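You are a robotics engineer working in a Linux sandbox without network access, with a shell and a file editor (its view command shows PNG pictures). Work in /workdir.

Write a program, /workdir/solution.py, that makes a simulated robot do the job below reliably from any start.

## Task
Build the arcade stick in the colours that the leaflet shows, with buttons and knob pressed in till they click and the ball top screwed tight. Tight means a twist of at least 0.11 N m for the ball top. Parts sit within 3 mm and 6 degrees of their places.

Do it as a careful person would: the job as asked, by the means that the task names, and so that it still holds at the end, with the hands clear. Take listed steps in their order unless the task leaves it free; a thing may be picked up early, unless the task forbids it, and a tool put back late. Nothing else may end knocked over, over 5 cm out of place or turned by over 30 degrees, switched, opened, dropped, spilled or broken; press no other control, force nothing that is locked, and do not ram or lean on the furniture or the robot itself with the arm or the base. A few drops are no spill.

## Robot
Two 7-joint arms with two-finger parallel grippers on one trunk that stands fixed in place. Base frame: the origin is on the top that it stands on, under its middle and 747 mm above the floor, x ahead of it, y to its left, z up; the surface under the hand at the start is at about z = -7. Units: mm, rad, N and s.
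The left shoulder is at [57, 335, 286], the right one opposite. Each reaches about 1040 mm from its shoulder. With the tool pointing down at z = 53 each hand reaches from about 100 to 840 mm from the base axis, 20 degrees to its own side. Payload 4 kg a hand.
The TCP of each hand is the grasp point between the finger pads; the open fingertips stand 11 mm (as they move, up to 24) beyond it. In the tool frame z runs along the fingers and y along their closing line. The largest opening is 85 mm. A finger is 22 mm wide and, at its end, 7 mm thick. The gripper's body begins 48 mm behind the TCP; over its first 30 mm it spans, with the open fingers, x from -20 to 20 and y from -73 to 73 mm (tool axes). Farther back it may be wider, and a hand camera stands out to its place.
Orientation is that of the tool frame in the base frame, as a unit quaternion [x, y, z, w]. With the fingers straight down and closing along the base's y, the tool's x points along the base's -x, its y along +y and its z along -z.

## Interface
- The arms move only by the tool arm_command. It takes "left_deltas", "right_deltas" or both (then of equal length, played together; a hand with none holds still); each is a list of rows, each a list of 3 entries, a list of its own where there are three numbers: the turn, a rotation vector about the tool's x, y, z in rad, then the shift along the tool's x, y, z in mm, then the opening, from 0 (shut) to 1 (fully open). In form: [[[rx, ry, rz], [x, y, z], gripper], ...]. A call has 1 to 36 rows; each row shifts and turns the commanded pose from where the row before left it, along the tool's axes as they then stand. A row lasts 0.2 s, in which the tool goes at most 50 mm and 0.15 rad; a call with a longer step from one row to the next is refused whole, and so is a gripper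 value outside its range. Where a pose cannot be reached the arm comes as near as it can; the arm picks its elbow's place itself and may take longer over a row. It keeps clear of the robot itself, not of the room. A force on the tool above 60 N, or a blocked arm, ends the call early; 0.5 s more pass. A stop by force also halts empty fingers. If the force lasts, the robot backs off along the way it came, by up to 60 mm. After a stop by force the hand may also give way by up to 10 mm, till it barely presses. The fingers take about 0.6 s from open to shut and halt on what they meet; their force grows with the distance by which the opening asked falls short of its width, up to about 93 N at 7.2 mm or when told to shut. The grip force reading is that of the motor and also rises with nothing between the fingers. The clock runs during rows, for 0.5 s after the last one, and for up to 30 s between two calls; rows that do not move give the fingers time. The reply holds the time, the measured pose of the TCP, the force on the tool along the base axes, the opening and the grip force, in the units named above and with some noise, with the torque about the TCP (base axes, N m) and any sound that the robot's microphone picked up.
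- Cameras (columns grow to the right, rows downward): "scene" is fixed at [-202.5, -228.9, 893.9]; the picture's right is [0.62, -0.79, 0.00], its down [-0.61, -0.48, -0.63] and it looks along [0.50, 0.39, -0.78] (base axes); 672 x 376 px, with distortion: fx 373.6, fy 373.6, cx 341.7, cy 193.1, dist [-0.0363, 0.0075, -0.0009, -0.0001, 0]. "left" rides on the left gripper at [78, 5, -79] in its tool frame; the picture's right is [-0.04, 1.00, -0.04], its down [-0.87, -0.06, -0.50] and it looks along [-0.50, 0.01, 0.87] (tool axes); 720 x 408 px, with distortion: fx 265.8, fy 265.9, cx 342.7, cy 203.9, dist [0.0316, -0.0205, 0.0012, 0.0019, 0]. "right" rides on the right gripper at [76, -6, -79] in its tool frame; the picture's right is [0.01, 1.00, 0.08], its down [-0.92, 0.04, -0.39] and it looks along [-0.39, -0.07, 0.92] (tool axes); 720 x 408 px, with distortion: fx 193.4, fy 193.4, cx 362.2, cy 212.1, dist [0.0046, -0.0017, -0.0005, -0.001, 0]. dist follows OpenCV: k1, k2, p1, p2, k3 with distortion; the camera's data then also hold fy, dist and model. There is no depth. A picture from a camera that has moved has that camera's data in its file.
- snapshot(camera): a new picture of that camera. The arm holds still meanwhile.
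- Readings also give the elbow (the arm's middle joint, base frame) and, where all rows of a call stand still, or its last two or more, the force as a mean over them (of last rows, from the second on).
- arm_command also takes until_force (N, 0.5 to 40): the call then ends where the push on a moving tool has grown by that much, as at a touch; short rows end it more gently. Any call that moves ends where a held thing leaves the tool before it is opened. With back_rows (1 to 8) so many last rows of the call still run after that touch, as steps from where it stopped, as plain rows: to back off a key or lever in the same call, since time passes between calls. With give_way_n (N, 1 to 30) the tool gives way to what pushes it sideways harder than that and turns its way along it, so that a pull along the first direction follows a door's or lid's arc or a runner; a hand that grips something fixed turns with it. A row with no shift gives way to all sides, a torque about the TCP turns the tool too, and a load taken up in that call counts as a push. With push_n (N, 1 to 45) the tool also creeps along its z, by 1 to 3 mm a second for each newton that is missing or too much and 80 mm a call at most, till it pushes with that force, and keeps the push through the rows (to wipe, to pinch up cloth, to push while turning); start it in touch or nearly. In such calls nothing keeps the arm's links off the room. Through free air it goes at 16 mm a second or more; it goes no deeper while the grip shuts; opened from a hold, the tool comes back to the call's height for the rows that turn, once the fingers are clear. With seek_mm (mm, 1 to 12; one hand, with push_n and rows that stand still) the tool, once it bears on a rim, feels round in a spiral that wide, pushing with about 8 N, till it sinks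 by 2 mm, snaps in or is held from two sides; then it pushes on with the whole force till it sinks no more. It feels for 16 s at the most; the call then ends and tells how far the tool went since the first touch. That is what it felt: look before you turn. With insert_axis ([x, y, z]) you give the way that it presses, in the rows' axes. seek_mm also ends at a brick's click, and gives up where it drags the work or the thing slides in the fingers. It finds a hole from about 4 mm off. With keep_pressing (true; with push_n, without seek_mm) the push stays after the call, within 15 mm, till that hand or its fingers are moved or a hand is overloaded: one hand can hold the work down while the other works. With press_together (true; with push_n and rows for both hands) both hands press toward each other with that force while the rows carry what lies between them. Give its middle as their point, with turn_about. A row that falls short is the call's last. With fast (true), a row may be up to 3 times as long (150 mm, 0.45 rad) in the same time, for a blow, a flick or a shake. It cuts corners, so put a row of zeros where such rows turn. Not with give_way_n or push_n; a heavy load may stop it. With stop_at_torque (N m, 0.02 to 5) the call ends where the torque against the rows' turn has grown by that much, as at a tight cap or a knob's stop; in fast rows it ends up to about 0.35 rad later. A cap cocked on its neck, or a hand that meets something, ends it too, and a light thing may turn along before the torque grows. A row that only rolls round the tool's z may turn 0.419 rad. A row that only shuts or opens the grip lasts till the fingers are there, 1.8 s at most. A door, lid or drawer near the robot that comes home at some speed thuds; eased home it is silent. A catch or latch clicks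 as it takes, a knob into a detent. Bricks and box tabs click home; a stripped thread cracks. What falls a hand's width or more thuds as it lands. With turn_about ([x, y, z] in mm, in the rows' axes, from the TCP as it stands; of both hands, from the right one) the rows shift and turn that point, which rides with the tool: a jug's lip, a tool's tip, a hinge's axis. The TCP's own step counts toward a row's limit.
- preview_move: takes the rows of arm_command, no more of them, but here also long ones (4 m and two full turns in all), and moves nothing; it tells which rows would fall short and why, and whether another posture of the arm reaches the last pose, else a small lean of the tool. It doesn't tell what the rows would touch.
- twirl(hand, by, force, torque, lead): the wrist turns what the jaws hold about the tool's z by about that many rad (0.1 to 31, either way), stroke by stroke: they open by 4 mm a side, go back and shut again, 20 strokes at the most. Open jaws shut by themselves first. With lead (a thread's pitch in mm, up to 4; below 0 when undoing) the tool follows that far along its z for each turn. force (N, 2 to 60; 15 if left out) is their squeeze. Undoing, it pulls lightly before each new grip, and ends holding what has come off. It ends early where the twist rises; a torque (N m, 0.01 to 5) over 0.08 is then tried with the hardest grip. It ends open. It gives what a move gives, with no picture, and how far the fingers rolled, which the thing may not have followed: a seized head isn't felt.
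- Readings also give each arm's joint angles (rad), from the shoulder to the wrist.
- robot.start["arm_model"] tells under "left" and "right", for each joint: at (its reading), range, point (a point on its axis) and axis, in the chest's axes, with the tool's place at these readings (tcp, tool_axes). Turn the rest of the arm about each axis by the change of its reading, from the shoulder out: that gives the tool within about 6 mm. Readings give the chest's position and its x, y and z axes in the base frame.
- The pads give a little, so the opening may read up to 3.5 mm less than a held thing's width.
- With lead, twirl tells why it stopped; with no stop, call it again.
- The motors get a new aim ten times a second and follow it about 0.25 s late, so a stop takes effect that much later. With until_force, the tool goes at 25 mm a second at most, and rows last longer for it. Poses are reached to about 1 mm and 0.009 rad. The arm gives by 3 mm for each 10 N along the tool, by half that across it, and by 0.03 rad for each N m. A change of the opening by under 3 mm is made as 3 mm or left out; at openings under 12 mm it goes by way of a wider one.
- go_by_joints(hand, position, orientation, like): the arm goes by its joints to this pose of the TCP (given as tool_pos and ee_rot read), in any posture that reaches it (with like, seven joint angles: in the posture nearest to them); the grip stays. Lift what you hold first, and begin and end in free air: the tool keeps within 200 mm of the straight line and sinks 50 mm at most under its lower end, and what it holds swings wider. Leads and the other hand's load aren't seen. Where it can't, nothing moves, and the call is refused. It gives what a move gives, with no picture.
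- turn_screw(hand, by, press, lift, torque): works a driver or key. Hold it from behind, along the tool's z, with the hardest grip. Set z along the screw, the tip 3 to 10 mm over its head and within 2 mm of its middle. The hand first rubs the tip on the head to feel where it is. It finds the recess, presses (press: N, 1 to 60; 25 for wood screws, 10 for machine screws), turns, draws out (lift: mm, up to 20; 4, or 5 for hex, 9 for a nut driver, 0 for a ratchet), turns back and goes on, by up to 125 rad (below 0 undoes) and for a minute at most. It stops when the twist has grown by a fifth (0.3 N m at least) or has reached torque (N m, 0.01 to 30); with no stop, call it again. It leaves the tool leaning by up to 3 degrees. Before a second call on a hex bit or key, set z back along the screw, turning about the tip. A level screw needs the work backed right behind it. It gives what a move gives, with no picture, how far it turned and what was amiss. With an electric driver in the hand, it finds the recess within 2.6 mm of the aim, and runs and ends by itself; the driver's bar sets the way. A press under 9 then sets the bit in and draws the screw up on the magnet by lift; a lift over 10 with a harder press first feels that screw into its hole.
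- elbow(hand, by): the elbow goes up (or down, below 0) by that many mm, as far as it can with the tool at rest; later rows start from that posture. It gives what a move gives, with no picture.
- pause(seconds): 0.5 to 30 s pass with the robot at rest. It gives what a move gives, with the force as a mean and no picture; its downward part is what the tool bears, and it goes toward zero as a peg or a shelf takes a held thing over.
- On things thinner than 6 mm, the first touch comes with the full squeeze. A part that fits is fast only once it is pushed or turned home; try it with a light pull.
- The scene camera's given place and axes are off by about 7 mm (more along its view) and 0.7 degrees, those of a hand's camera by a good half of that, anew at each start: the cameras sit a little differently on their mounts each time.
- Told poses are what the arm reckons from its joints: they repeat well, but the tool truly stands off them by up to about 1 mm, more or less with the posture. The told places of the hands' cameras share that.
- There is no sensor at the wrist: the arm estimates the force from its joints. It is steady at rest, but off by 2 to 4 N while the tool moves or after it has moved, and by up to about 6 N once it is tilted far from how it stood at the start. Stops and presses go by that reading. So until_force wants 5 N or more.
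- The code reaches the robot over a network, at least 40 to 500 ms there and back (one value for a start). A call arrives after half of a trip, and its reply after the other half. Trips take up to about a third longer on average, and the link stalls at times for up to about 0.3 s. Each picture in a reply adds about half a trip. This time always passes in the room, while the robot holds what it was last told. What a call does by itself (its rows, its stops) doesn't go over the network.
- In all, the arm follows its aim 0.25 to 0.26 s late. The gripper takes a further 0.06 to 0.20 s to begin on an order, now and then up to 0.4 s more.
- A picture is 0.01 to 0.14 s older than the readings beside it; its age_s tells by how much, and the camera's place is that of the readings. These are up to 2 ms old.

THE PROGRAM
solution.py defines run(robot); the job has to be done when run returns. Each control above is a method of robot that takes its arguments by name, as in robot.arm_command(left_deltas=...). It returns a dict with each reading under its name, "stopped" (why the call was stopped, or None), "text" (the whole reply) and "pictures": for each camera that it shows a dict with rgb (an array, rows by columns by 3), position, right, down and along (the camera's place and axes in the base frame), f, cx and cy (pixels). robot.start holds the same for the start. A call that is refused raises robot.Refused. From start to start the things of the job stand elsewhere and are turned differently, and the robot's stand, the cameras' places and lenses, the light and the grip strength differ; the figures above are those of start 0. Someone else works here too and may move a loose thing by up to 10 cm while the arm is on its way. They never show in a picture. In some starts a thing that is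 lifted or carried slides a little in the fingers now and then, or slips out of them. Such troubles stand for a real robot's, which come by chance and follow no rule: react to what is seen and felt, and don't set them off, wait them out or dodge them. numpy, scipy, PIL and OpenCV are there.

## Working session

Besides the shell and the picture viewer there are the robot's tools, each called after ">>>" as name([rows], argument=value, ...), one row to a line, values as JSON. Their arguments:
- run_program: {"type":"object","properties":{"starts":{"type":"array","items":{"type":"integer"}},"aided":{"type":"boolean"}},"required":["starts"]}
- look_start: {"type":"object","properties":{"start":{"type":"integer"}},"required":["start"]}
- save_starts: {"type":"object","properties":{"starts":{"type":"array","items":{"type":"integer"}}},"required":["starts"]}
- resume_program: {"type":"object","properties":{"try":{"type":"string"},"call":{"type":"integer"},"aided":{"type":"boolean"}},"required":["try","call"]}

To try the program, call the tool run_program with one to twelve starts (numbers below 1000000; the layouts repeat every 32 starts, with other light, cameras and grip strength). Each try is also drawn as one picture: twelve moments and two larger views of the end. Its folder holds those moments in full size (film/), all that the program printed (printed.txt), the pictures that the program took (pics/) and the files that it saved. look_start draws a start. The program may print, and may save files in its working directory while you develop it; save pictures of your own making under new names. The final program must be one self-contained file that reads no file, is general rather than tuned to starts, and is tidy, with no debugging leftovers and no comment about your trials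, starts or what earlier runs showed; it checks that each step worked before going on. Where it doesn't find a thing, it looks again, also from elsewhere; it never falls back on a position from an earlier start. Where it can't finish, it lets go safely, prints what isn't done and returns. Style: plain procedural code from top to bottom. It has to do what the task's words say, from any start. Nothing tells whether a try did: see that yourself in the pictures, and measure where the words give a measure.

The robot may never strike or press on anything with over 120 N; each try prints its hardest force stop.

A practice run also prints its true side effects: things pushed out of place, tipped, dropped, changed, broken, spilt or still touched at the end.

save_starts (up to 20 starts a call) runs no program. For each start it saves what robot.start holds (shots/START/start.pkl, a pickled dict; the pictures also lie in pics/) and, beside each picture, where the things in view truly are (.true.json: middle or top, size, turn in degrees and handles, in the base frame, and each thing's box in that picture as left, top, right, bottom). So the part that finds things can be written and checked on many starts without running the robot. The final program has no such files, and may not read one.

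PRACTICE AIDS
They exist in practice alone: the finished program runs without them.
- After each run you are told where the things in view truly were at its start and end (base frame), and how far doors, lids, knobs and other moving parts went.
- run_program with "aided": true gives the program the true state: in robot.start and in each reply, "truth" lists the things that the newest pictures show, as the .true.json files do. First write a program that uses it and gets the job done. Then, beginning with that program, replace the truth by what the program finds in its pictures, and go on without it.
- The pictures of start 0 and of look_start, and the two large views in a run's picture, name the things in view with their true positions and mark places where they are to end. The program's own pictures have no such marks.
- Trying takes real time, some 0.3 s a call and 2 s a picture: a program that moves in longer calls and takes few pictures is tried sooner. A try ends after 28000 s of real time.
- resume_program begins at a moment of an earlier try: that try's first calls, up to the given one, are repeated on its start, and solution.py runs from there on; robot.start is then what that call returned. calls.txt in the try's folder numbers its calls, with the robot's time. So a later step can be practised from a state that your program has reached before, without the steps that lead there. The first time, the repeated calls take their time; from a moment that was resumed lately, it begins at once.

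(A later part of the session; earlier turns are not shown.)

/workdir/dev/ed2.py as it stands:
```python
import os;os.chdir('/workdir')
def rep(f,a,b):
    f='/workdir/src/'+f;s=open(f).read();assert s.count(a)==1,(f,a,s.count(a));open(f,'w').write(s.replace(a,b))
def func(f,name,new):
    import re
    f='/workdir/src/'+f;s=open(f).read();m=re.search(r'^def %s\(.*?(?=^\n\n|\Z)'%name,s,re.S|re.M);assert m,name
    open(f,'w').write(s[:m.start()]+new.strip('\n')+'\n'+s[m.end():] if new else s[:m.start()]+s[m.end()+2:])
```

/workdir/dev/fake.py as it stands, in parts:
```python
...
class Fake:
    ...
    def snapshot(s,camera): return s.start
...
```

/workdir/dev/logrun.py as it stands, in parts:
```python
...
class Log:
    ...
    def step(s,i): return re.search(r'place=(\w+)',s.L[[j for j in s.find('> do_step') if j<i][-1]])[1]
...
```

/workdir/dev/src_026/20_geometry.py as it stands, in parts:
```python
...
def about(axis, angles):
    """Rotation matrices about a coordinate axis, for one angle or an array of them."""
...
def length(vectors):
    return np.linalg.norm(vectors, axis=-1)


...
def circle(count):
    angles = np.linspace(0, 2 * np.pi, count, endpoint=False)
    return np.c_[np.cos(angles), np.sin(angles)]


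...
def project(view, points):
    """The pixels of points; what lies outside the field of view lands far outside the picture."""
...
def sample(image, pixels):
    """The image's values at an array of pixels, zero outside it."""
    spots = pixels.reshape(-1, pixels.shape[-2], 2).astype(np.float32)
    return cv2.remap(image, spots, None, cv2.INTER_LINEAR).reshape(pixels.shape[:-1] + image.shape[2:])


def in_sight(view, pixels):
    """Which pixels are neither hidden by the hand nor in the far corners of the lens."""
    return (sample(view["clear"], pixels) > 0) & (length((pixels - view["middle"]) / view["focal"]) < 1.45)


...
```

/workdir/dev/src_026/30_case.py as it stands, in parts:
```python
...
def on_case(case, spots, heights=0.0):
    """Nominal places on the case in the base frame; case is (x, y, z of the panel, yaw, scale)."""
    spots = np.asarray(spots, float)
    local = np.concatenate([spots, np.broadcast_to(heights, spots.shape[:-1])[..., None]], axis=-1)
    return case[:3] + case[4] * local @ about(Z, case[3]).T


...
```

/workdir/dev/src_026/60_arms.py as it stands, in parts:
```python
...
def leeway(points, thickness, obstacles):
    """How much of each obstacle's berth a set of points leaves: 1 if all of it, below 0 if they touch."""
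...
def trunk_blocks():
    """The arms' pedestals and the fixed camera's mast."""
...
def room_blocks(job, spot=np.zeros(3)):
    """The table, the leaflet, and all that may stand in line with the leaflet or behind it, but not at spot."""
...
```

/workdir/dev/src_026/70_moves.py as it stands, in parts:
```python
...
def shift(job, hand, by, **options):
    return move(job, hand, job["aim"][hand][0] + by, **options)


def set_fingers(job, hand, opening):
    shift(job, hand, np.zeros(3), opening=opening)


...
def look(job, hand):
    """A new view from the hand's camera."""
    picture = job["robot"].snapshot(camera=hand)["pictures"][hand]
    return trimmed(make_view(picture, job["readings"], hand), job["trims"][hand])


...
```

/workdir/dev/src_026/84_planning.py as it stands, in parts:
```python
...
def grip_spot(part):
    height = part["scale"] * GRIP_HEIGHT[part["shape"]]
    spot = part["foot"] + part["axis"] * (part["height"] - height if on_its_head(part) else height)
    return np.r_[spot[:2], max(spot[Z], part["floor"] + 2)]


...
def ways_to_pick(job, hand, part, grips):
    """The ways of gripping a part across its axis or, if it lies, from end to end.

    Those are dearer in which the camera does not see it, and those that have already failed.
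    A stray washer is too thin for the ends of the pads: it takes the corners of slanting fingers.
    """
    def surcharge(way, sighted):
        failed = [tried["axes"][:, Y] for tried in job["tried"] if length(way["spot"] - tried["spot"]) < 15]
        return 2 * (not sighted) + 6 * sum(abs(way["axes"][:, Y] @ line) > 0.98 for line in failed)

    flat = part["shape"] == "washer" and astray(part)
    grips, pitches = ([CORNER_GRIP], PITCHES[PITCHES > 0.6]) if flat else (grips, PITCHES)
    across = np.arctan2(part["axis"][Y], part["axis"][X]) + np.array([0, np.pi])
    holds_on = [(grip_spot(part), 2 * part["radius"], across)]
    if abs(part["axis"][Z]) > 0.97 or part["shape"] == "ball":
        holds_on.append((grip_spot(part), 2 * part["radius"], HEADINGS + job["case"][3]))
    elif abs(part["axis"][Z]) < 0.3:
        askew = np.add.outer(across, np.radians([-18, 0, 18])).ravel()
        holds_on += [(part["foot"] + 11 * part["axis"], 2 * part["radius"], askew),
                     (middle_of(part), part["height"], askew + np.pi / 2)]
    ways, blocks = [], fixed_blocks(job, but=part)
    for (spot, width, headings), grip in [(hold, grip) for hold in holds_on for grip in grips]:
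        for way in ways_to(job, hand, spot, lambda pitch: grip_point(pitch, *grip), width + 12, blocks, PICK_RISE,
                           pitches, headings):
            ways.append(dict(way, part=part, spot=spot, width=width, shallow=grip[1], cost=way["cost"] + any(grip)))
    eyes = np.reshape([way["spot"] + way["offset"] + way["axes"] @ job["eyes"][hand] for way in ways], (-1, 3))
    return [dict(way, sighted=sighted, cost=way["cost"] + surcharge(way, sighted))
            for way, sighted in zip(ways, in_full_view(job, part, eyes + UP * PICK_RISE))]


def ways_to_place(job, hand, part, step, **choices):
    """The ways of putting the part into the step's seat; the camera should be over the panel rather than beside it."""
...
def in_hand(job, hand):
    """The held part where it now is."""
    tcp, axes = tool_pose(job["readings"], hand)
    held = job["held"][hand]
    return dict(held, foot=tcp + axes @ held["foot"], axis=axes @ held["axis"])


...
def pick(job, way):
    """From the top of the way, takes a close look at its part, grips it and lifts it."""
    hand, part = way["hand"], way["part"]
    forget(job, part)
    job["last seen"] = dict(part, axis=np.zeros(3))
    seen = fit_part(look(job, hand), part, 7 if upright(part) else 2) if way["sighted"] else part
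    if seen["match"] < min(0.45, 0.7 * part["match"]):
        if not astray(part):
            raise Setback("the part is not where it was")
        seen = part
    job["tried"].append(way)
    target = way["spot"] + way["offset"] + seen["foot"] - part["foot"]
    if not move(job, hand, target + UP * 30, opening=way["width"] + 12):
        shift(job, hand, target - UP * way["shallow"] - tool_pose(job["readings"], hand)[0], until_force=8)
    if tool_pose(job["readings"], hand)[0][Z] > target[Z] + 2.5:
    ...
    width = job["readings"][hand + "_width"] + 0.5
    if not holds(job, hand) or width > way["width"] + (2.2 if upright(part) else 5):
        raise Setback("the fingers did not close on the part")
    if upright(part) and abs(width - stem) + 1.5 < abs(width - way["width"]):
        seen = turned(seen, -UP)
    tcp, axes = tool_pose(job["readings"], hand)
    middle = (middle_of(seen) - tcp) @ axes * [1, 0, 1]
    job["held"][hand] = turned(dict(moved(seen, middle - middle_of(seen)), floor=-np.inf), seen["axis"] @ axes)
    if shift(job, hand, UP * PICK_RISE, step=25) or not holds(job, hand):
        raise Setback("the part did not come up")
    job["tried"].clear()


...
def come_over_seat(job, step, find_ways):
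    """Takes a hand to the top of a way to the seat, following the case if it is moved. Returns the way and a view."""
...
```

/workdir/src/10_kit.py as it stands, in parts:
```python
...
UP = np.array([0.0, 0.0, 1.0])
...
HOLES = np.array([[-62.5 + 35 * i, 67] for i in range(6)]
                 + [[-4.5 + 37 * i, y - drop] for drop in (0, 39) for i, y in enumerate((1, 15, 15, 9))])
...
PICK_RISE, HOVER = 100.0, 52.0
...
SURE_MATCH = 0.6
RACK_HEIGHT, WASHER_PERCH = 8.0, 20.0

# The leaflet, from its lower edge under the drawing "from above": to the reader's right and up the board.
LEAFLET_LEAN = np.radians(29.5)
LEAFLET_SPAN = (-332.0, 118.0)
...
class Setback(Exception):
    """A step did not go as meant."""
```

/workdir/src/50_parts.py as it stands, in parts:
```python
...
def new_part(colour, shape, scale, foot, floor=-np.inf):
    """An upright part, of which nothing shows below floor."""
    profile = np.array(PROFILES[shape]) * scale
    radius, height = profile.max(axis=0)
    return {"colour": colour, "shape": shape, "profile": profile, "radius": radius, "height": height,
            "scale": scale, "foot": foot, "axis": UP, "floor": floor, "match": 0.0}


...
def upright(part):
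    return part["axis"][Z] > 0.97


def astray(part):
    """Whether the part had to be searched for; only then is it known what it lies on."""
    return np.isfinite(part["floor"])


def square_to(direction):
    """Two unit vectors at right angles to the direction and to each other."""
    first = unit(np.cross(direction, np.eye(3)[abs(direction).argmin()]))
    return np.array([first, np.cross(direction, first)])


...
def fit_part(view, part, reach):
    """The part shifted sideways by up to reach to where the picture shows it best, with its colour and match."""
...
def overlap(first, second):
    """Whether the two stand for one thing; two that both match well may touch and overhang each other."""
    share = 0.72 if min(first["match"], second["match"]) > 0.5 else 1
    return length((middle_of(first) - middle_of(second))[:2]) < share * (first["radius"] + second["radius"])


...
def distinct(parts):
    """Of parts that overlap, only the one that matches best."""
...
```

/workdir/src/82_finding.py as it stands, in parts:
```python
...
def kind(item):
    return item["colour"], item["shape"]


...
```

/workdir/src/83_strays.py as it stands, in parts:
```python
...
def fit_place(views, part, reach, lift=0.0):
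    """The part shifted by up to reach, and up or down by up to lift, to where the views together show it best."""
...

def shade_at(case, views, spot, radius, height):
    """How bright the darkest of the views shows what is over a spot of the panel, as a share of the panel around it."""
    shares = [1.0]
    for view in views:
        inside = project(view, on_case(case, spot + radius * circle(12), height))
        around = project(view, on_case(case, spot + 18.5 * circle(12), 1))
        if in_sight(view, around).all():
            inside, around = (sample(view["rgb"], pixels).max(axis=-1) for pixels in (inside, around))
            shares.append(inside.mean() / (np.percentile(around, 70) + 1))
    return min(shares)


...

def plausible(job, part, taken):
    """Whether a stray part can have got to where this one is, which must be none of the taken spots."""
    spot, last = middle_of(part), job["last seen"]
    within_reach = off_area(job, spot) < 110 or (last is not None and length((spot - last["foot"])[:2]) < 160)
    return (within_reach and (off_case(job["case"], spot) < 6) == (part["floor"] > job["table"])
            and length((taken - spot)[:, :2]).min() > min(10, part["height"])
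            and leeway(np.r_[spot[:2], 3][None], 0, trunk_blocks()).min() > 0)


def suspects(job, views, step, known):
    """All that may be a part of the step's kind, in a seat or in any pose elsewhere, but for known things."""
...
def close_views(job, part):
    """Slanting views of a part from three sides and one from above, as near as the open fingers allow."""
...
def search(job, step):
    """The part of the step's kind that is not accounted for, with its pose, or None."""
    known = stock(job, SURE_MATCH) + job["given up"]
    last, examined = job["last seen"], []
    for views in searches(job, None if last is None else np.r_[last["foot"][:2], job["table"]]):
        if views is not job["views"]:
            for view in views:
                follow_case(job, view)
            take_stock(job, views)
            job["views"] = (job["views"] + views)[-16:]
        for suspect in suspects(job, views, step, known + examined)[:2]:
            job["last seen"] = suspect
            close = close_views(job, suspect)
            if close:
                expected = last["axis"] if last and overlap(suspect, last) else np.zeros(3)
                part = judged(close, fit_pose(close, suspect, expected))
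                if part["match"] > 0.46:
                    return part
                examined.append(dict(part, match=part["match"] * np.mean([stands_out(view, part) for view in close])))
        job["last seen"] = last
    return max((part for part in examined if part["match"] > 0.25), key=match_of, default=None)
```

View /workdir/dev/a.png

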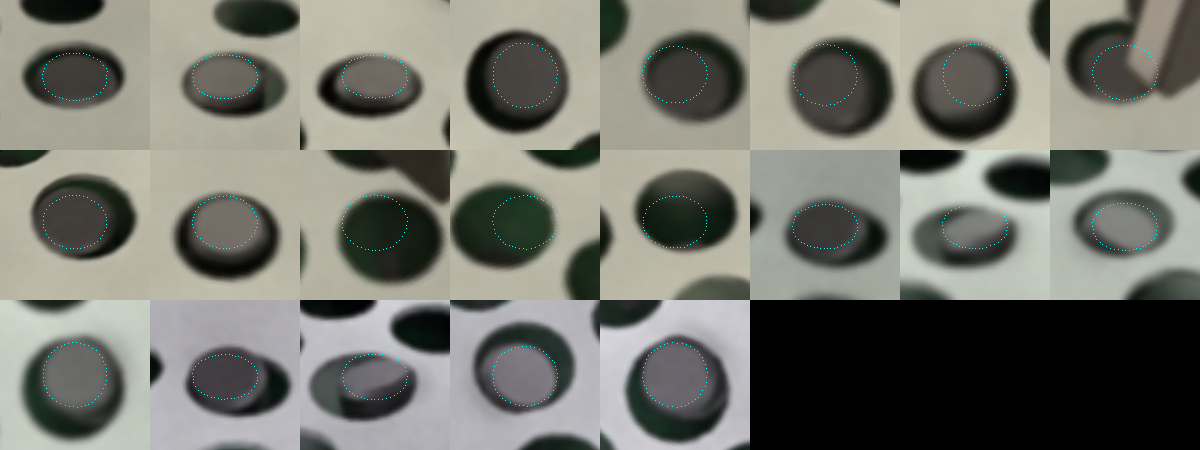

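```bash
cd /workdir && cat > dev/e.py <<'EOF'
exec(open('dev/ed2.py').read())
rep('10_kit.py','''RACK_HEIGHT, WASHER_PERCH = 8.0, 20.0
''','''RACK_HEIGHT, WASHER_PERCH = 8.0, 20.0
# A small button that falls into a large hole stands so deep under the panel that only its cap shows.
SUNK_DEPTH, CAP_RADIUS = 21.0, 9.2
''')
func('83_strays.py','shade_at','''
def shade_at(case, views, spot, radius, height, unseen=1.0):
    """How bright the darkest of the views shows what is over a spot of the panel, as a share of the panel around it."""
    shares = []
    for view in views:
        inside = project(view, on_case(case, spot + radius * circle(12), height))
        around = project(view, on_case(case, spot + 18.5 * circle(12), 1))
        if in_sight(view, around).all():
            inside, around = (sample(view["rgb"], pixels).max(axis=-1) for pixels in (inside, around))
            shares.append(inside.mean() / (np.percentile(around, 70) + 1))
    return min(shares, default=unseen)
''')
rep('83_strays.py','''def plausible(job''','''def sunk_buttons(job, views, step):
    """The step's small button where the views show it sunk in a large hole, in a list that may be empty."""
    case = job["case"]
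    shades = [shade_at(case, views, hole, 3, 1, unseen=0) for hole in HOLES[6:]]
    if step["shape"] != "small" or max(shades) < 0.27:
        return []
    part = new_part(*kind(step), case[4], on_case(case, HOLES[6 + np.argmax(shades)], -SUNK_DEPTH), case[Z])
    cap = dict(part, profile=np.minimum(part["profile"], [CAP_RADIUS * case[4], np.inf]))
    cap = fit_place(views, fit_place(views, cap, 3.5), 1)
    return [dict(part, foot=cap["foot"], match=cap["match"], way_out=part["foot"] - cap["foot"])]


def plausible(job''')
rep('83_strays.py','''            and leeway(np.r_[spot[:2], 3][None], 0, trunk_blocks()).min() > 0)''','''            and leeway(np.r_[spot[:2], 3][None], 0, trunk_blocks() + room_blocks(job)[1:2]).min() > 0)''')
rep('83_strays.py','''        for suspect in suspects(job, views, step, known + examined)[:2]:
            job["last seen"] = suspect
            close = close_views(job, suspect)
            if close:
''','''        for suspect in sunk_buttons(job, views, step) + suspects(job, views, step, known + examined)[:2]:
            job["last seen"] = suspect
            close = close_views(job, suspect)
            if close:
''')
rep('83_strays.py','''                if part["match"] > 0.46:
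                    return part
''','''                if part["match"] > 0.46:
                    return part
                for button in sunk_buttons(job, close, step):
                    if button["match"] > 0.55 and overlap(button, suspect):
                        return button
''')
rep('50_parts.py','''"axis": UP, "floor": floor, "match": 0.0}''','''"axis": UP, "floor": floor, "match": 0.0, "way_out": None}''')
rep('50_parts.py','''def square_to(''','''def sunk(part):
    """Whether the part stands in a hole that is too large for it; way_out then leads to the middle of that hole."""
    return part["way_out"] is not None


def square_to(''')
rep('84_planning.py','''    A stray washer is too thin for the ends of the pads: it takes the corners of slanting fingers.
''','''    A stray washer or a sunk button's cap is too low for the ends of the pads: it takes the corners of slanting fingers.
''')
rep('84_planning.py','''    flat = part["shape"] == "washer" and astray(part)
''','''    flat = sunk(part) or part["shape"] == "washer" and astray(part)
    girth = 2 * (CAP_RADIUS * part["scale"] if sunk(part) else part["radius"])
''')
s=open('src/84_planning.py').read()
s=s.replace('(grip_spot(part), 2 * part["radius"],','(grip_spot(part), girth,').replace('11 * part["axis"], 2 * part["radius"],','11 * part["axis"], girth,')
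open('src/84_planning.py','w').write(s)
rep('84_planning.py','''    seen = fit_part(look(job, hand), part, 7 if upright(part) else 2) if way["sighted"] else part
''','''    seen = fit_part(look(job, hand), part, 7 if upright(part) else 2) if way["sighted"] and not sunk(part) else part
''')
rep('84_planning.py','''    if shift(job, hand, UP * PICK_RISE, step=25) or not holds''','''    if sunk(part):
        shift(job, hand, part["way_out"] + UP, step=1)
        shift(job, hand, UP * 10, step=1)
    if shift(job, hand, UP * PICK_RISE, step=25) or not holds''')
EOF
python3 dev/e.py; grep -n "def search" -A32 src/83_strays.py | tail -24
cat > dev/exp_sunk.py <<'EOF'
_put_in = put_in; _DROPPED = set(); LIMIT = 2900
def _truth(job, hand, tag):
    r = job['robot'].snapshot(camera=hand); c = job['case']
    for t in r.get('truth') or []:
        if 'small' in t['name']:
            l = (np.array(t['centre']) - c[:3]) @ about(Z, c[3]) / c[4]; k = length(HOLES - l[:2]).argmin()
            if k > 5 and length(HOLES[k] - l[:2]) < 20: print('TRUTH', tag, k, np.round(np.r_[l[:2] - HOLES[k], l[2] - 12], 1), t.get('size'), t['centre'], file=_LOG)
def put_in(job, hand, step, pitch):
    if step['shape'] == 'small' and step['place'] not in _DROPPED:
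        _DROPPED.add(step['place']); rng = np.random.default_rng(int(abs(job['case'][0]) * 1000) + len(_DROPPED))
        fake = dict(step, spot=HOLES[rng.integers(6, 14)])
        come_over_seat(job, fake, lambda: ways_to_place(job, hand, in_hand(job, hand), fake, pitches=[pitch]))
        shift(job, hand, on_case(job['case'], fake['spot'] + rng.normal(0, 1.3, 2), rng.uniform(0, 25)) - in_hand(job, hand)['foot'])
        o = job['opening'][hand]; set_fingers(job, hand, job['readings'][hand + '_width'] + 5); shift(job, hand, UP * 40); set_fingers(job, hand, o)
        _truth(job, hand, 'dropped')
        raise Setback('FORCED DROP')
    return _put_in(job, hand, step, pitch)
_read_steps = read_steps
def read_steps(job): return _read_steps(job)[:6]
_print = print
def print(*a, **k):
    if 'FORCED' not in str(a) or k: _print(*a, **k)
EOF
dev/build.sh dev/exp_sunk.py; python3 -c "
import json;print(json.load(open('shots/4/pics/000_scene.true.json'))['things'][-1])"; grep -n "truth" dev/exp_flat.py | head -3
```

```text
197-    known = stock(job, SURE_MATCH) + job["given up"]
198-    last, examined = job["last seen"], []
199-    for views in searches(job, None if last is None else np.r_[last["foot"][:2], job["table"]]):
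200-        if views is not job["views"]:
201-            for view in views:
202-                follow_case(job, view)
203-            take_stock(job, views)
204-            job["views"] = (job["views"] + views)[-16:]
205-        for suspect in sunk_buttons(job, views, step) + suspects(job, views, step, known + examined)[:2]:
206-            job["last seen"] = suspect
207-            close = close_views(job, suspect)
208-            if close:
209-                expected = last["axis"] if last and overlap(suspect, last) else np.zeros(3)
210-                part = judged(close, fit_pose(close, suspect, expected))
211-                if part["match"] > 0.46:
212-                    return part
213-                for button in sunk_buttons(job, close, step):
214-                    if button["match"] > 0.55 and overlap(button, suspect):
215-                        return button
216-                examined.append(dict(part, match=part["match"] * np.mean([stands_out(view, part) for view in close])))
217-        job["last seen"] = last
218-    return max((part for part in examined if part["match"] > 0.25), key=match_of, default=None)
219-
220-
1930 solution.py
{'name': 'small black button', 'centre': [181.0, -232.0, 11.0], 'size': [28.0, 28.0, 26.0], 'yaw': -167.0, 'tilt': 0, 'foot_top_z': [-1.0, 24.0], 'box': [430, 226, 444, 240]}
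```

```bash
cd /workdir && cat > dev/e.py <<'EOF'
exec(open('dev/ed2.py').read())
func('83_strays.py','sunk_buttons','''
def sunk_buttons(job, views, step):
    """All that may be the step's small button sunk in a large hole, the likeliest first."""
    case, found = job["case"], []
    for hole in HOLES[6:]:
        if step["shape"] == "small" and shade_at(case, views, hole, 3, 1, unseen=0) > 0.27:
            part = new_part(*kind(step), case[4], on_case(case, hole, -SUNK_DEPTH), case[Z])
            cap = dict(part, profile=np.minimum(part["profile"], [CAP_RADIUS * case[4], np.inf]))
            cap = fit_place(views, fit_place(views, cap, 3.5), 1)
            found.append(dict(part, foot=cap["foot"], match=cap["match"], way_out=part["foot"] - cap["foot"]))
    return distinct(found)
''')
rep('83_strays.py','''        for suspect in sunk_buttons(job, views, step) + suspects(job, views, step, known + examined)[:2]:
            job["last seen"] = suspect
            close = close_views(job, suspect)
            if close:
''','''        for suspect in suspects(job, views, step, known + examined)[:2] + sunk_buttons(job, views, step)[:2]:
            job["last seen"] = suspect
            close = close_views(job, suspect)
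            if sunk(suspect):
                for part in sunk_buttons(job, close, step):
                    if part["match"] > 0.55 and overlap(part, suspect):
                        return part
            elif close:
''')
rep('83_strays.py','''                for button in sunk_buttons(job, close, step):
                    if button["match"] > 0.55 and overlap(button, suspect):
                        return button
''','')
EOF
python3 dev/e.py; sed -i "s/t.get('size'), t\['centre'\]/'tilt', t.get('tilt'), 'top', round(t['foot_top_z'][1] - c[2], 1)/" dev/exp_sunk.py; grep -q sunk_buttons dev/traced.txt || echo sunk_buttons >> dev/traced.txt; dev/build.sh dev/exp_sunk.py
```

```text
1931 solution.py
```

>>> run_program(starts=[4,51,45,48], aided=true)

```text
start 4: the program ran to its end; ended at 4097 s after 1240 calls; force stops 0; side effects: none; picture: runs/027_start4/film.png
truly, at the start (base frame, mm): arcade stick case middle [327.0, -87.0, 46.0], turned -88.0 degrees; shaft sleeve middle [479.0, -149.0, 14.0], turned -71.0 degrees; dust washer middle [385.0, -343.0, 20.0], turned 98.0 degrees; large red button middle [111.0, 169.0, 13.0], turned -168.0 degrees; large yellow button middle [213.0, 155.0, 13.0], turned 34.0 degrees; large green button middle [246.0, 306.0, 13.0], turned 40.0 degrees; large blue button middle [175.0, 28.0, 13.0], turned 11.0 degrees; large blue button middle [305.0, 119.0, 13.0], turned 13.0 degrees; large green button middle [220.0, -309.0, 13.0], turned -68.0 degrees; large yellow button middle [387.0, 127.0, 13.0], turned -126.0 degrees; large red button middle [432.0, 150.0, 13.0], turned -148.0 degrees; small orange button middle [113.0, -48.0, 11.0], turned 55.0 degrees; small black button middle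 [527.0, -474.0, 11.0], turned -162.0 degrees; small black button middle [202.0, 103.0, 11.0], turned -119.0 degrees; small black button middle [144.0, -379.0, 11.0], turned 128.0 degrees; small black button middle [181.0, -232.0, 11.0], turned -167.0 degrees
truly, at the end (base frame, mm): arcade stick case middle [327.0, -87.0, 46.0], turned -88.0 degrees; shaft sleeve middle [479.0, -149.0, 14.0], turned -71.0 degrees; dust washer middle [385.0, -343.0, 20.0], turned 98.0 degrees; large red button middle [111.0, 169.0, 13.0], turned -168.0 degrees; large yellow button middle [213.0, 155.0, 13.0], turned 34.0 degrees; large green button middle [246.0, 306.0, 13.0], turned 40.0 degrees; large blue button middle [175.0, 28.0, 13.0], turned 11.0 degrees; large blue button middle [305.0, 119.0, 13.0], turned 13.0 degrees; large green button middle [220.0, -309.0, 13.0], turned -68.0 degrees; large yellow button middle [353.0, 194.0, 13.0], turned -124.0 degrees; large red button middle [432.0, 150.0, 13.0], turned -148.0 degrees; small orange button middle [309.0, -117.0, 38.0], turned 58.0 degrees; small black button middle [527.0, -474.0, 11.0], turned -162.0 degrees; small black button middle [346.0, -157.0, 38.0], turned -118.0 degrees; small black button middle [144.0, -379.0, 11.0], turned 128.0 degrees; small black button middle [181.0, -232.0, 11.0], turned -167.0 degrees
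orange small button for hole 1: the fingers did not close on the part
orange small button for hole 1: the fingers did not close on the part
orange small button for hole 1: the fingers did not close on the part
orange small button for hole 1: the fingers did not close on the part
orange small button for hole 1: the fingers did not close on the part
orange small button for hole 1: the fingers did not close on the part
orange small button for hole 1: the fingers did not close on the part
orange small button for hole 1: the fingers did not close on the part
orange small button for hole 1: the fingers did not close on the part
black small button for hole 2: the fingers did not close on the part
black small button for hole 2: the fingers did not close on the part
black small button for hole 2: the fingers did not close on the part
black small button for hole 2: the fingers did not close on the part
black small button for hole 2: the fingers did not close on the part
black small button for hole 2: the fingers did not close on the part
black small button for hole 2: the fingers did not close on the part
black small button for hole 2: the fingers did not close on the part
black small button for hole 2: the fingers did not close on the part
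black small button for hole 2: the fingers did not close on the part
black small button for hole 2: the fingers did not close on the part
black small button for hole 2: the fingers did not close on the part
black small button for hole 2: the fingers did not close on the part
black small button for hole 2: the fingers did not close on the part
CRASH n.from_matrix(axes).as_quat().tolist())
  File "solution.py", line 1867, in call
    if _time.time() - _T0 > globals().get('LIMIT', 3000): raise TimeoutError('dev time limit')
                                                          ^^^^^^^^^^^^^^^^^^^^^^^^^^^^^^^^^^^^
TimeoutError: dev time limit

start 51: the program ran to its end; ended at 2565 s after 881 calls; force stops 0; side effects: none; picture: runs/027_start51/film.png
truly, at the start (base frame, mm): arcade stick case middle [244.0, 96.0, 34.0], turned -85.0 degrees; shaft sleeve middle [103.0, -221.0, 5.0], turned -102.0 degrees; dust washer middle [338.0, -147.0, 11.0], turned 105.0 degrees; large red button middle [204.0, 361.0, 4.0], turned 147.0 degrees; large blue button middle [72.0, 183.0, 4.0], turned -69.0 degrees; large green button middle [250.0, 468.0, 4.0], turned 167.0 degrees; large yellow button middle [344.0, 290.0, 4.0], turned 88.0 degrees; large yellow button middle [292.0, 569.0, 4.0], turned 42.0 degrees; large green button middle [3.0, 188.0, 4.0], turned 79.0 degrees; large blue button middle [469.0, 463.0, 4.0], turned 107.0 degrees; large red button middle [134.0, 537.0, 4.0], turned -107.0 degrees; small orange button middle [444.0, -261.0, 3.0], turned -113.0 degrees; small black button middle [263.0, -191.0, 3.0], turned 138.0 degrees; small black button middle [176.0, -91.0, 3.0], turned 132.0 degrees; small black button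 middle [168.0, -215.0, 3.0], turned -110.0 degrees; small black button middle [342.0, -293.0, 3.0], turned 64.0 degrees
truly, at the end (base frame, mm): arcade stick case middle [244.0, 96.0, 34.0], turned -85.0 degrees; shaft sleeve middle [103.0, -221.0, 5.0], turned -102.0 degrees; dust washer middle [338.0, -147.0, 11.0], turned 105.0 degrees; large red button middle [204.0, 361.0, 4.0], turned 147.0 degrees; large blue button middle [72.0, 183.0, 4.0], turned -69.0 degrees; large green button middle [250.0, 468.0, 4.0], turned 167.0 degrees; large yellow button middle [344.0, 290.0, 4.0], turned 88.0 degrees; large yellow button middle [292.0, 569.0, 4.0], turned 42.0 degrees; large green button middle [3.0, 188.0, 4.0], turned 79.0 degrees; large blue button middle [469.0, 463.0, 4.0], turned 107.0 degrees; large red button middle [134.0, 537.0, 4.0], turned -107.0 degrees; small orange button middle [444.0, -261.0, 3.0], turned -113.0 degrees; small black button middle [303.0, 161.0, 34.0], turned 83.0 degrees; small black button middle [176.0, -91.0, 3.0], turned 132.0 degrees; small black button middle [168.0, -215.0, 3.0], turned -110.0 degrees; small black button middle [342.0, -293.0, 3.0], turned 64.0 degrees
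orange small button for hole 1: the fingers did not close on the part
orange small button for hole 1: the fingers did not close on the part
orange small button for hole 1: the fingers did not close on the part
orange small button for hole 1: the part did not click
orange small button for hole 1: the fingers did not close on the part
orange small button for hole 1: the fingers did not close on the part
orange small button for hole 1: the fingers did not close on the part
orange small button for hole 1: the part did not come up
orange small button for hole 1: the fingers did not close on the part
orange small button for hole 1: the fingers did not close on the part
orange small button for hole 1: the fingers did not close on the part
orange small button for hole 1: the fingers did not close on the part
orange small button for hole 1: the fingers did not close on the part
orange small button for hole 1: the fingers did not close on the part
orange small button for hole 1: the fingers did not close on the part
orange small button for hole 1: the fingers did not close on the part
orange small button for hole 1: the part did not come up
Stopped: the orange small button for hole 1 could not be fitted
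Not done: orange small button for hole 1, black small button for hole 2, black small button for hole 3, black small button for hole 4, black small button for hole 5, orange small button for hole 6

start 45: the program ran to its end; ended at 2900 s after 887 calls; force stops 0; side effects: none; picture: runs/027_start45/film.png
truly, at the start (base frame, mm): arcade stick case middle [303.0, 163.0, 37.0], turned -88.0 degrees; shaft sleeve middle [118.0, 60.0, 6.0], turned -133.0 degrees; dust washer middle [414.0, -128.0, 12.0], turned 79.0 degrees; large red button middle [262.0, 485.0, 6.0], turned -110.0 degrees; large blue button middle [164.0, 351.0, 6.0], turned -122.0 degrees; large green button middle [401.0, 368.0, 6.0], turned -106.0 degrees; large yellow button middle [314.0, 358.0, 6.0], turned -18.0 degrees; large yellow button middle [419.0, 442.0, 6.0], turned -98.0 degrees; large green button middle [413.0, 591.0, 6.0], turned -106.0 degrees; large blue button middle [464.0, 158.0, 6.0], turned 24.0 degrees; large red button middle [116.0, 461.0, 6.0], turned -122.0 degrees; small orange button middle [123.0, -7.0, 4.0], turned -147.0 degrees; small black button middle [94.0, 186.0, 4.0], turned -15.0 degrees; small black button middle [223.0, -18.0, 4.0], turned 82.0 degrees; small black button middle [465.0, 35.0, 4.0], turned -3.0 degrees; small black button middle [324.0, -18.0, 4.0], turned 0.0 degrees
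truly, at the end (base frame, mm): arcade stick case middle [303.0, 163.0, 37.0], turned -88.0 degrees; dust washer middle [414.0, -128.0, 12.0], turned 79.0 degrees; large red button middle [262.0, 485.0, 6.0], turned -110.0 degrees; large blue button middle [164.0, 351.0, 6.0], turned -122.0 degrees; large green button middle [401.0, 368.0, 6.0], turned -106.0 degrees; large yellow button middle [314.0, 358.0, 6.0], turned -18.0 degrees; large yellow button middle [419.0, 442.0, 6.0], turned -98.0 degrees; large green button middle [413.0, 591.0, 6.0], turned -106.0 degrees; large blue button middle [464.0, 158.0, 6.0], turned 24.0 degrees; large red button middle [116.0, 461.0, 6.0], turned -122.0 degrees; small orange button middle [326.0, 100.0, 30.0], turned -83.0 degrees; small black button middle [94.0, 186.0, 4.0], turned -15.0 degrees; small black button middle [223.0, -18.0, 4.0], turned 82.0 degrees; small black button middle [465.0, 35.0, 4.0], turned -3.0 degrees; small black button middle [324.0, -18.0, 4.0], turned 0.0 degrees; small orange button middle [159.0, 209.0, 4.0], turned -23.0 degrees
orange small button for hole 1: the fingers did not close on the part
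orange small button for hole 1: the fingers did not close on the part
orange small button for hole 1: the part did not come up
orange small button for hole 1: the fingers did not close on the part
orange small button for hole 1: the fingers did not close on the part
orange small button for hole 1: the fingers did not close on the part
orange small button for hole 1: the fingers did not close on the part
orange small button for hole 1: the fingers did not close on the part
orange small button for hole 1: the fingers did not close on the part
orange small button for hole 1: the fingers did not close on the part
orange small button for hole 1: the fingers did not close on the part
orange small button for hole 1: the fingers did not close on the part
orange small button for hole 1: the fingers did not close on the part
orange small button for hole 1: the fingers did not close on the part
orange small button for hole 1: the fingers did not close on the part
orange small button for hole 1: the fingers did not close on the part
orange small button for hole 1: the fingers did not close on the part
Stopped: the orange small button for hole 1 could not be fitted
Not done: orange small button for hole 1, black small button for hole 2, black small button for hole 3, black small button for hole 4, black small button for hole 5, orange small button for hole 6

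start 48: the program ran to its end; ended at 3834 s after 1117 calls; force stops 1, the hardest at 60 N; side effects: none; picture: runs/027_start48/film.png
truly, at the start (base frame, mm): arcade stick case middle [334.0, -79.0, 45.0], turned -91.0 degrees; shaft sleeve middle [206.0, -349.0, 14.0], turned -170.0 degrees; dust washer middle [398.0, -342.0, 20.0], turned 93.0 degrees; large red button middle [497.0, -68.0, 13.0], turned 91.0 degrees; large blue button middle [482.0, 120.0, 13.0], turned -148.0 degrees; large green button middle [279.0, 254.0, 13.0], turned -63.0 degrees; large yellow button middle [234.0, 349.0, 13.0], turned 166.0 degrees; large yellow button middle [311.0, 167.0, 13.0], turned -124.0 degrees; large green button middle [137.0, 27.0, 13.0], turned -45.0 degrees; large blue button middle [96.0, 224.0, 13.0], turned 66.0 degrees; large red button middle [549.0, 178.0, 13.0], turned 143.0 degrees; small orange button middle [141.0, -52.0, 12.0], turned -11.0 degrees; small black button middle [130.0, -187.0, 12.0], turned -171.0 degrees; small black button middle [261.0, -304.0, 12.0], turned -32.0 degrees; small black button middle [482.0, -298.0, 12.0], turned 45.0 degrees; small black button middle [158.0, -296.0, 12.0], turned -54.0 degrees
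truly, at the end (base frame, mm): arcade stick case middle [334.0, -79.0, 45.0], turned -91.0 degrees; shaft sleeve middle [206.0, -349.0, 14.0], turned -170.0 degrees; dust washer middle [398.0, -342.0, 20.0], turned 93.0 degrees; large red button middle [497.0, -68.0, 13.0], turned 91.0 degrees; large blue button middle [482.0, 120.0, 13.0], turned -148.0 degrees; large green button middle [279.0, 254.0, 13.0], turned -63.0 degrees; large yellow button middle [234.0, 349.0, 13.0], turned 166.0 degrees; large yellow button middle [311.0, 167.0, 13.0], turned -124.0 degrees; large green button middle [137.0, 27.0, 13.0], turned -45.0 degrees; large blue button middle [96.0, 224.0, 13.0], turned 66.0 degrees; large red button middle [549.0, 178.0, 13.0], turned 143.0 degrees; small orange button middle [316.0, -152.0, 38.0], turned 71.0 degrees; small black button middle [130.0, -187.0, 12.0], turned -171.0 degrees; small black button middle [261.0, -304.0, 12.0], turned -32.0 degrees; small black button middle [482.0, -298.0, 12.0], turned 45.0 degrees; small black button middle [158.0, -296.0, 12.0], turned -54.0 degrees
orange small button for hole 1: the fingers did not close on the part
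orange small button for hole 1: the fingers did not close on the part
orange small button for hole 1: the fingers did not close on the part
orange small button for hole 1: the fingers did not close on the part
orange small button for hole 1: the fingers did not close on the part
orange small button for hole 1: the fingers did not close on the part
orange small button for hole 1: the fingers did not close on the part
orange small button for hole 1: the fingers did not close on the part
orange small button for hole 1: the fingers did not close on the part
orange small button for hole 1: the fingers did not close on the part
orange small button for hole 1: the fingers did not close on the part
orange small button for hole 1: the fingers did not close on the part
orange small button for hole 1: the fingers did not close on the part
orange small button for hole 1: the fingers did not close on the part
orange small button for hole 1: the fingers did not close on the part
CRASH n.from_matrix(axes).as_quat().tolist())
  File "solution.py", line 1867, in call
    if _time.time() - _T0 > globals().get('LIMIT', 3000): raise TimeoutError('dev time limit')
                                                          ^^^^^^^^^^^^^^^^^^^^^^^^^^^^^^^^^^^^
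TimeoutError: dev time limit
```

```bash
cd /workdir && ls . dev src && diff -r dev/src_026 src | head -400
```

```text
.:
dev
pics
runs
shots
solution.py
src
start0

dev:
a.png
b.png
base.py
build.sh
c.png
cal0.pkl
cal_0.pkl
cal_12.pkl
cal_15.pkl
cal_2.pkl
cal_25.pkl
cal_9.pkl
drops.py
e.py
ed.py
ed2.py
exp_drop.py
exp_flat.py
exp_lib.py
exp_sunk.py
exp_tail.py
fake.py
hov.pkl
ins.py
leaf.pkl
load.py
logrun.py
measure_case.py
measure_parts.py
o0.txt
o1.txt
resume.sh
scenes0.png
scenes16.png
scenes24.png
scenes8.png
src_013
src_016
src_020
src_025
src_026
step.sh
stocktest.py
sum.py
survey.py
t.py
t1.py
t2.py
t3.py
t4.py
tail.py
traced.txt
verify.py
x0.npy

src:
10_kit.py
20_geometry.py
30_case.py
40_leaflet.py
50_parts.py
60_arms.py
70_moves.py
80_survey.py
82_finding.py
83_strays.py
84_planning.py
99_run.py
diff -r dev/src_026/10_kit.py src/10_kit.py
8a9
> from scipy.signal import fftconvolve
69a71,72
> # A small button that falls into a large hole stands so deep under the panel that only its cap shows.
> SUNK_DEPTH, CAP_RADIUS = 21.0, 9.2
diff -r dev/src_026/50_parts.py src/50_parts.py
8c8
<             "scale": scale, "foot": foot, "axis": UP, "floor": floor, "match": 0.0}
---
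>             "scale": scale, "foot": foot, "axis": UP, "floor": floor, "match": 0.0, "way_out": None}
31a32,36
> def sunk(part):
>     """Whether the part stands in a hole that is too large for it; way_out then leads to the middle of that hole."""
>     return part["way_out"] is not None
> 
> 
138a144,167
> 
> 
> def round_spots(view, height):
>     """Places on a level plane around which edges run in a circle of a part's size, be they ever so faint."""
>     plane = level_grid(view, height, 2.0)
>     pixels = project(view, plane)
>     down, across = np.gradient(sample(view["rgb"], pixels), axis=(0, 1))
>     grain = ((down + 1j * across) ** 2).sum(axis=-1) / ((down ** 2 + across ** 2).sum(axis=-1) + 60)
>     offsets = grid(np.arange(-20, 21, 2), np.arange(-20, 21, 2)) @ [1, 1j]
>     response = np.zeros(grain.shape, np.float32)
>     for radius in (11, 13, 15, 17):
>         ring = np.maximum(1 - abs(abs(offsets) - radius) / 2, 0) * np.exp(-2j * np.angle(offsets))
>         response = np.maximum(response, np.float32(fftconvolve(grain, ring / abs(ring).sum(), "same").real))
>     response *= in_sight(view, pixels) & (unit(view["eye"] - plane)[..., Z] > 0.7)
>     return plane[peaks(response, 11, 0.5, 80)]
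> 
> 
> def likely_spots(view, height, colours=(None,)):
>     """Places on a level plane where a part may be."""
>     spots = round_spots(view, height)
>     for colour in colours:
>         more = blobs(view, height, colour)
>         spots = np.vstack([spots, more[(length(more[:, None] - spots) > 9).all(axis=1)]])
>     return spots
diff -r dev/src_026/82_finding.py src/82_finding.py
38c38
<         spots = blobs(view, job["table"] + 17)
---
>         spots = likely_spots(view, job["table"] + 17)
diff -r dev/src_026/83_strays.py src/83_strays.py
28c28
< def shade_at(case, views, spot, radius, height):
---
> def shade_at(case, views, spot, radius, height, unseen=1.0):
30c30
<     shares = [1.0]
---
>     shares = []
37c37
<     return min(shares)
---
>     return min(shares, default=unseen)
60a61,72
> def sunk_buttons(job, views, step):
>     """All that may be the step's small button sunk in a large hole, the likeliest first."""
>     case, found = job["case"], []
>     for hole in HOLES[6:]:
>         if step["shape"] == "small" and shade_at(case, views, hole, 3, 1, unseen=0) > 0.27:
>             part = new_part(*kind(step), case[4], on_case(case, hole, -SUNK_DEPTH), case[Z])
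>             cap = dict(part, profile=np.minimum(part["profile"], [CAP_RADIUS * case[4], np.inf]))
>             cap = fit_place(views, fit_place(views, cap, 3.5), 1)
>             found.append(dict(part, foot=cap["foot"], match=cap["match"], way_out=part["foot"] - cap["foot"]))
>     return distinct(found)
> 
> 
67c79
<             and leeway(np.r_[spot[:2], 3][None], 0, trunk_blocks()).min() > 0)
---
>             and leeway(np.r_[spot[:2], 3][None], 0, trunk_blocks() + room_blocks(job)[1:2]).min() > 0)
82c94
<         for spot in np.vstack([blobs(view, middle_of(model)[Z], colour) for colour in (None, step["colour"])]):
---
>         for spot in likely_spots(view, middle_of(model)[Z], (None, step["colour"])):
193c205
<         for suspect in suspects(job, views, step, known + examined)[:2]:
---
>         for suspect in suspects(job, views, step, known + examined)[:2] + sunk_buttons(job, views, step)[:2]:
196c208,212
<             if close:
---
>             if sunk(suspect):
>                 for part in sunk_buttons(job, close, step):
>                     if part["match"] > 0.55 and overlap(part, suspect):
>                         return part
>             elif close:
diff -r dev/src_026/84_planning.py src/84_planning.py
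27c27
<     A stray washer is too thin for the ends of the pads: it takes the corners of slanting fingers.
---
>     A stray washer or a sunk button's cap is too low for the ends of the pads: it takes the corners of slanting fingers.
33c33,34
<     flat = part["shape"] == "washer" and astray(part)
---
>     flat = sunk(part) or part["shape"] == "washer" and astray(part)
>     girth = 2 * (CAP_RADIUS * part["scale"] if sunk(part) else part["radius"])
36c37
<     holds_on = [(grip_spot(part), 2 * part["radius"], across)]
---
>     holds_on = [(grip_spot(part), girth, across)]
38c39
<         holds_on.append((grip_spot(part), 2 * part["radius"], HEADINGS + job["case"][3]))
---
>         holds_on.append((grip_spot(part), girth, HEADINGS + job["case"][3]))
41c42
<         holds_on += [(part["foot"] + 11 * part["axis"], 2 * part["radius"], askew),
---
>         holds_on += [(part["foot"] + 11 * part["axis"], girth, askew),
96c97
<     seen = fit_part(look(job, hand), part, 7 if upright(part) else 2) if way["sighted"] else part
---
>     seen = fit_part(look(job, hand), part, 7 if upright(part) else 2) if way["sighted"] and not sunk(part) else part
116a118,120
>     if sunk(part):
>         shift(job, hand, part["way_out"] + UP, step=1)
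>         shift(job, hand, UP * 10, step=1)
```

```bash
cd /workdir && cat dev/build.sh && wc -l src/*.py && ls runs | tail -8
```

```text
#!/bin/bash
# build.sh [final]
cd /workdir
cat src/[0-9]*.py > solution.py
if [ "$1" != final ]; then echo "TRACED = '$(cat dev/traced.txt | tr '\n' ' ')'" >> solution.py; cat dev/tail.py >> solution.py; [ -n "$1" ] && cat $1 >> solution.py; fi
python3 -m pyflakes solution.py 2>/dev/null | head; python3 -c "import ast;ast.parse(open('solution.py').read())"; wc -l solution.py
   84 src/10_kit.py
  174 src/20_geometry.py
  109 src/30_case.py
   85 src/40_leaflet.py
  188 src/50_parts.py
  210 src/60_arms.py
  127 src/70_moves.py
  134 src/80_survey.py
   93 src/82_finding.py
  221 src/83_strays.py
  300 src/84_planning.py
  119 src/99_run.py
 1844 total
026_start275
026_start278
026_start280
026_start281
027_start4
027_start45
027_start48
027_start51
```

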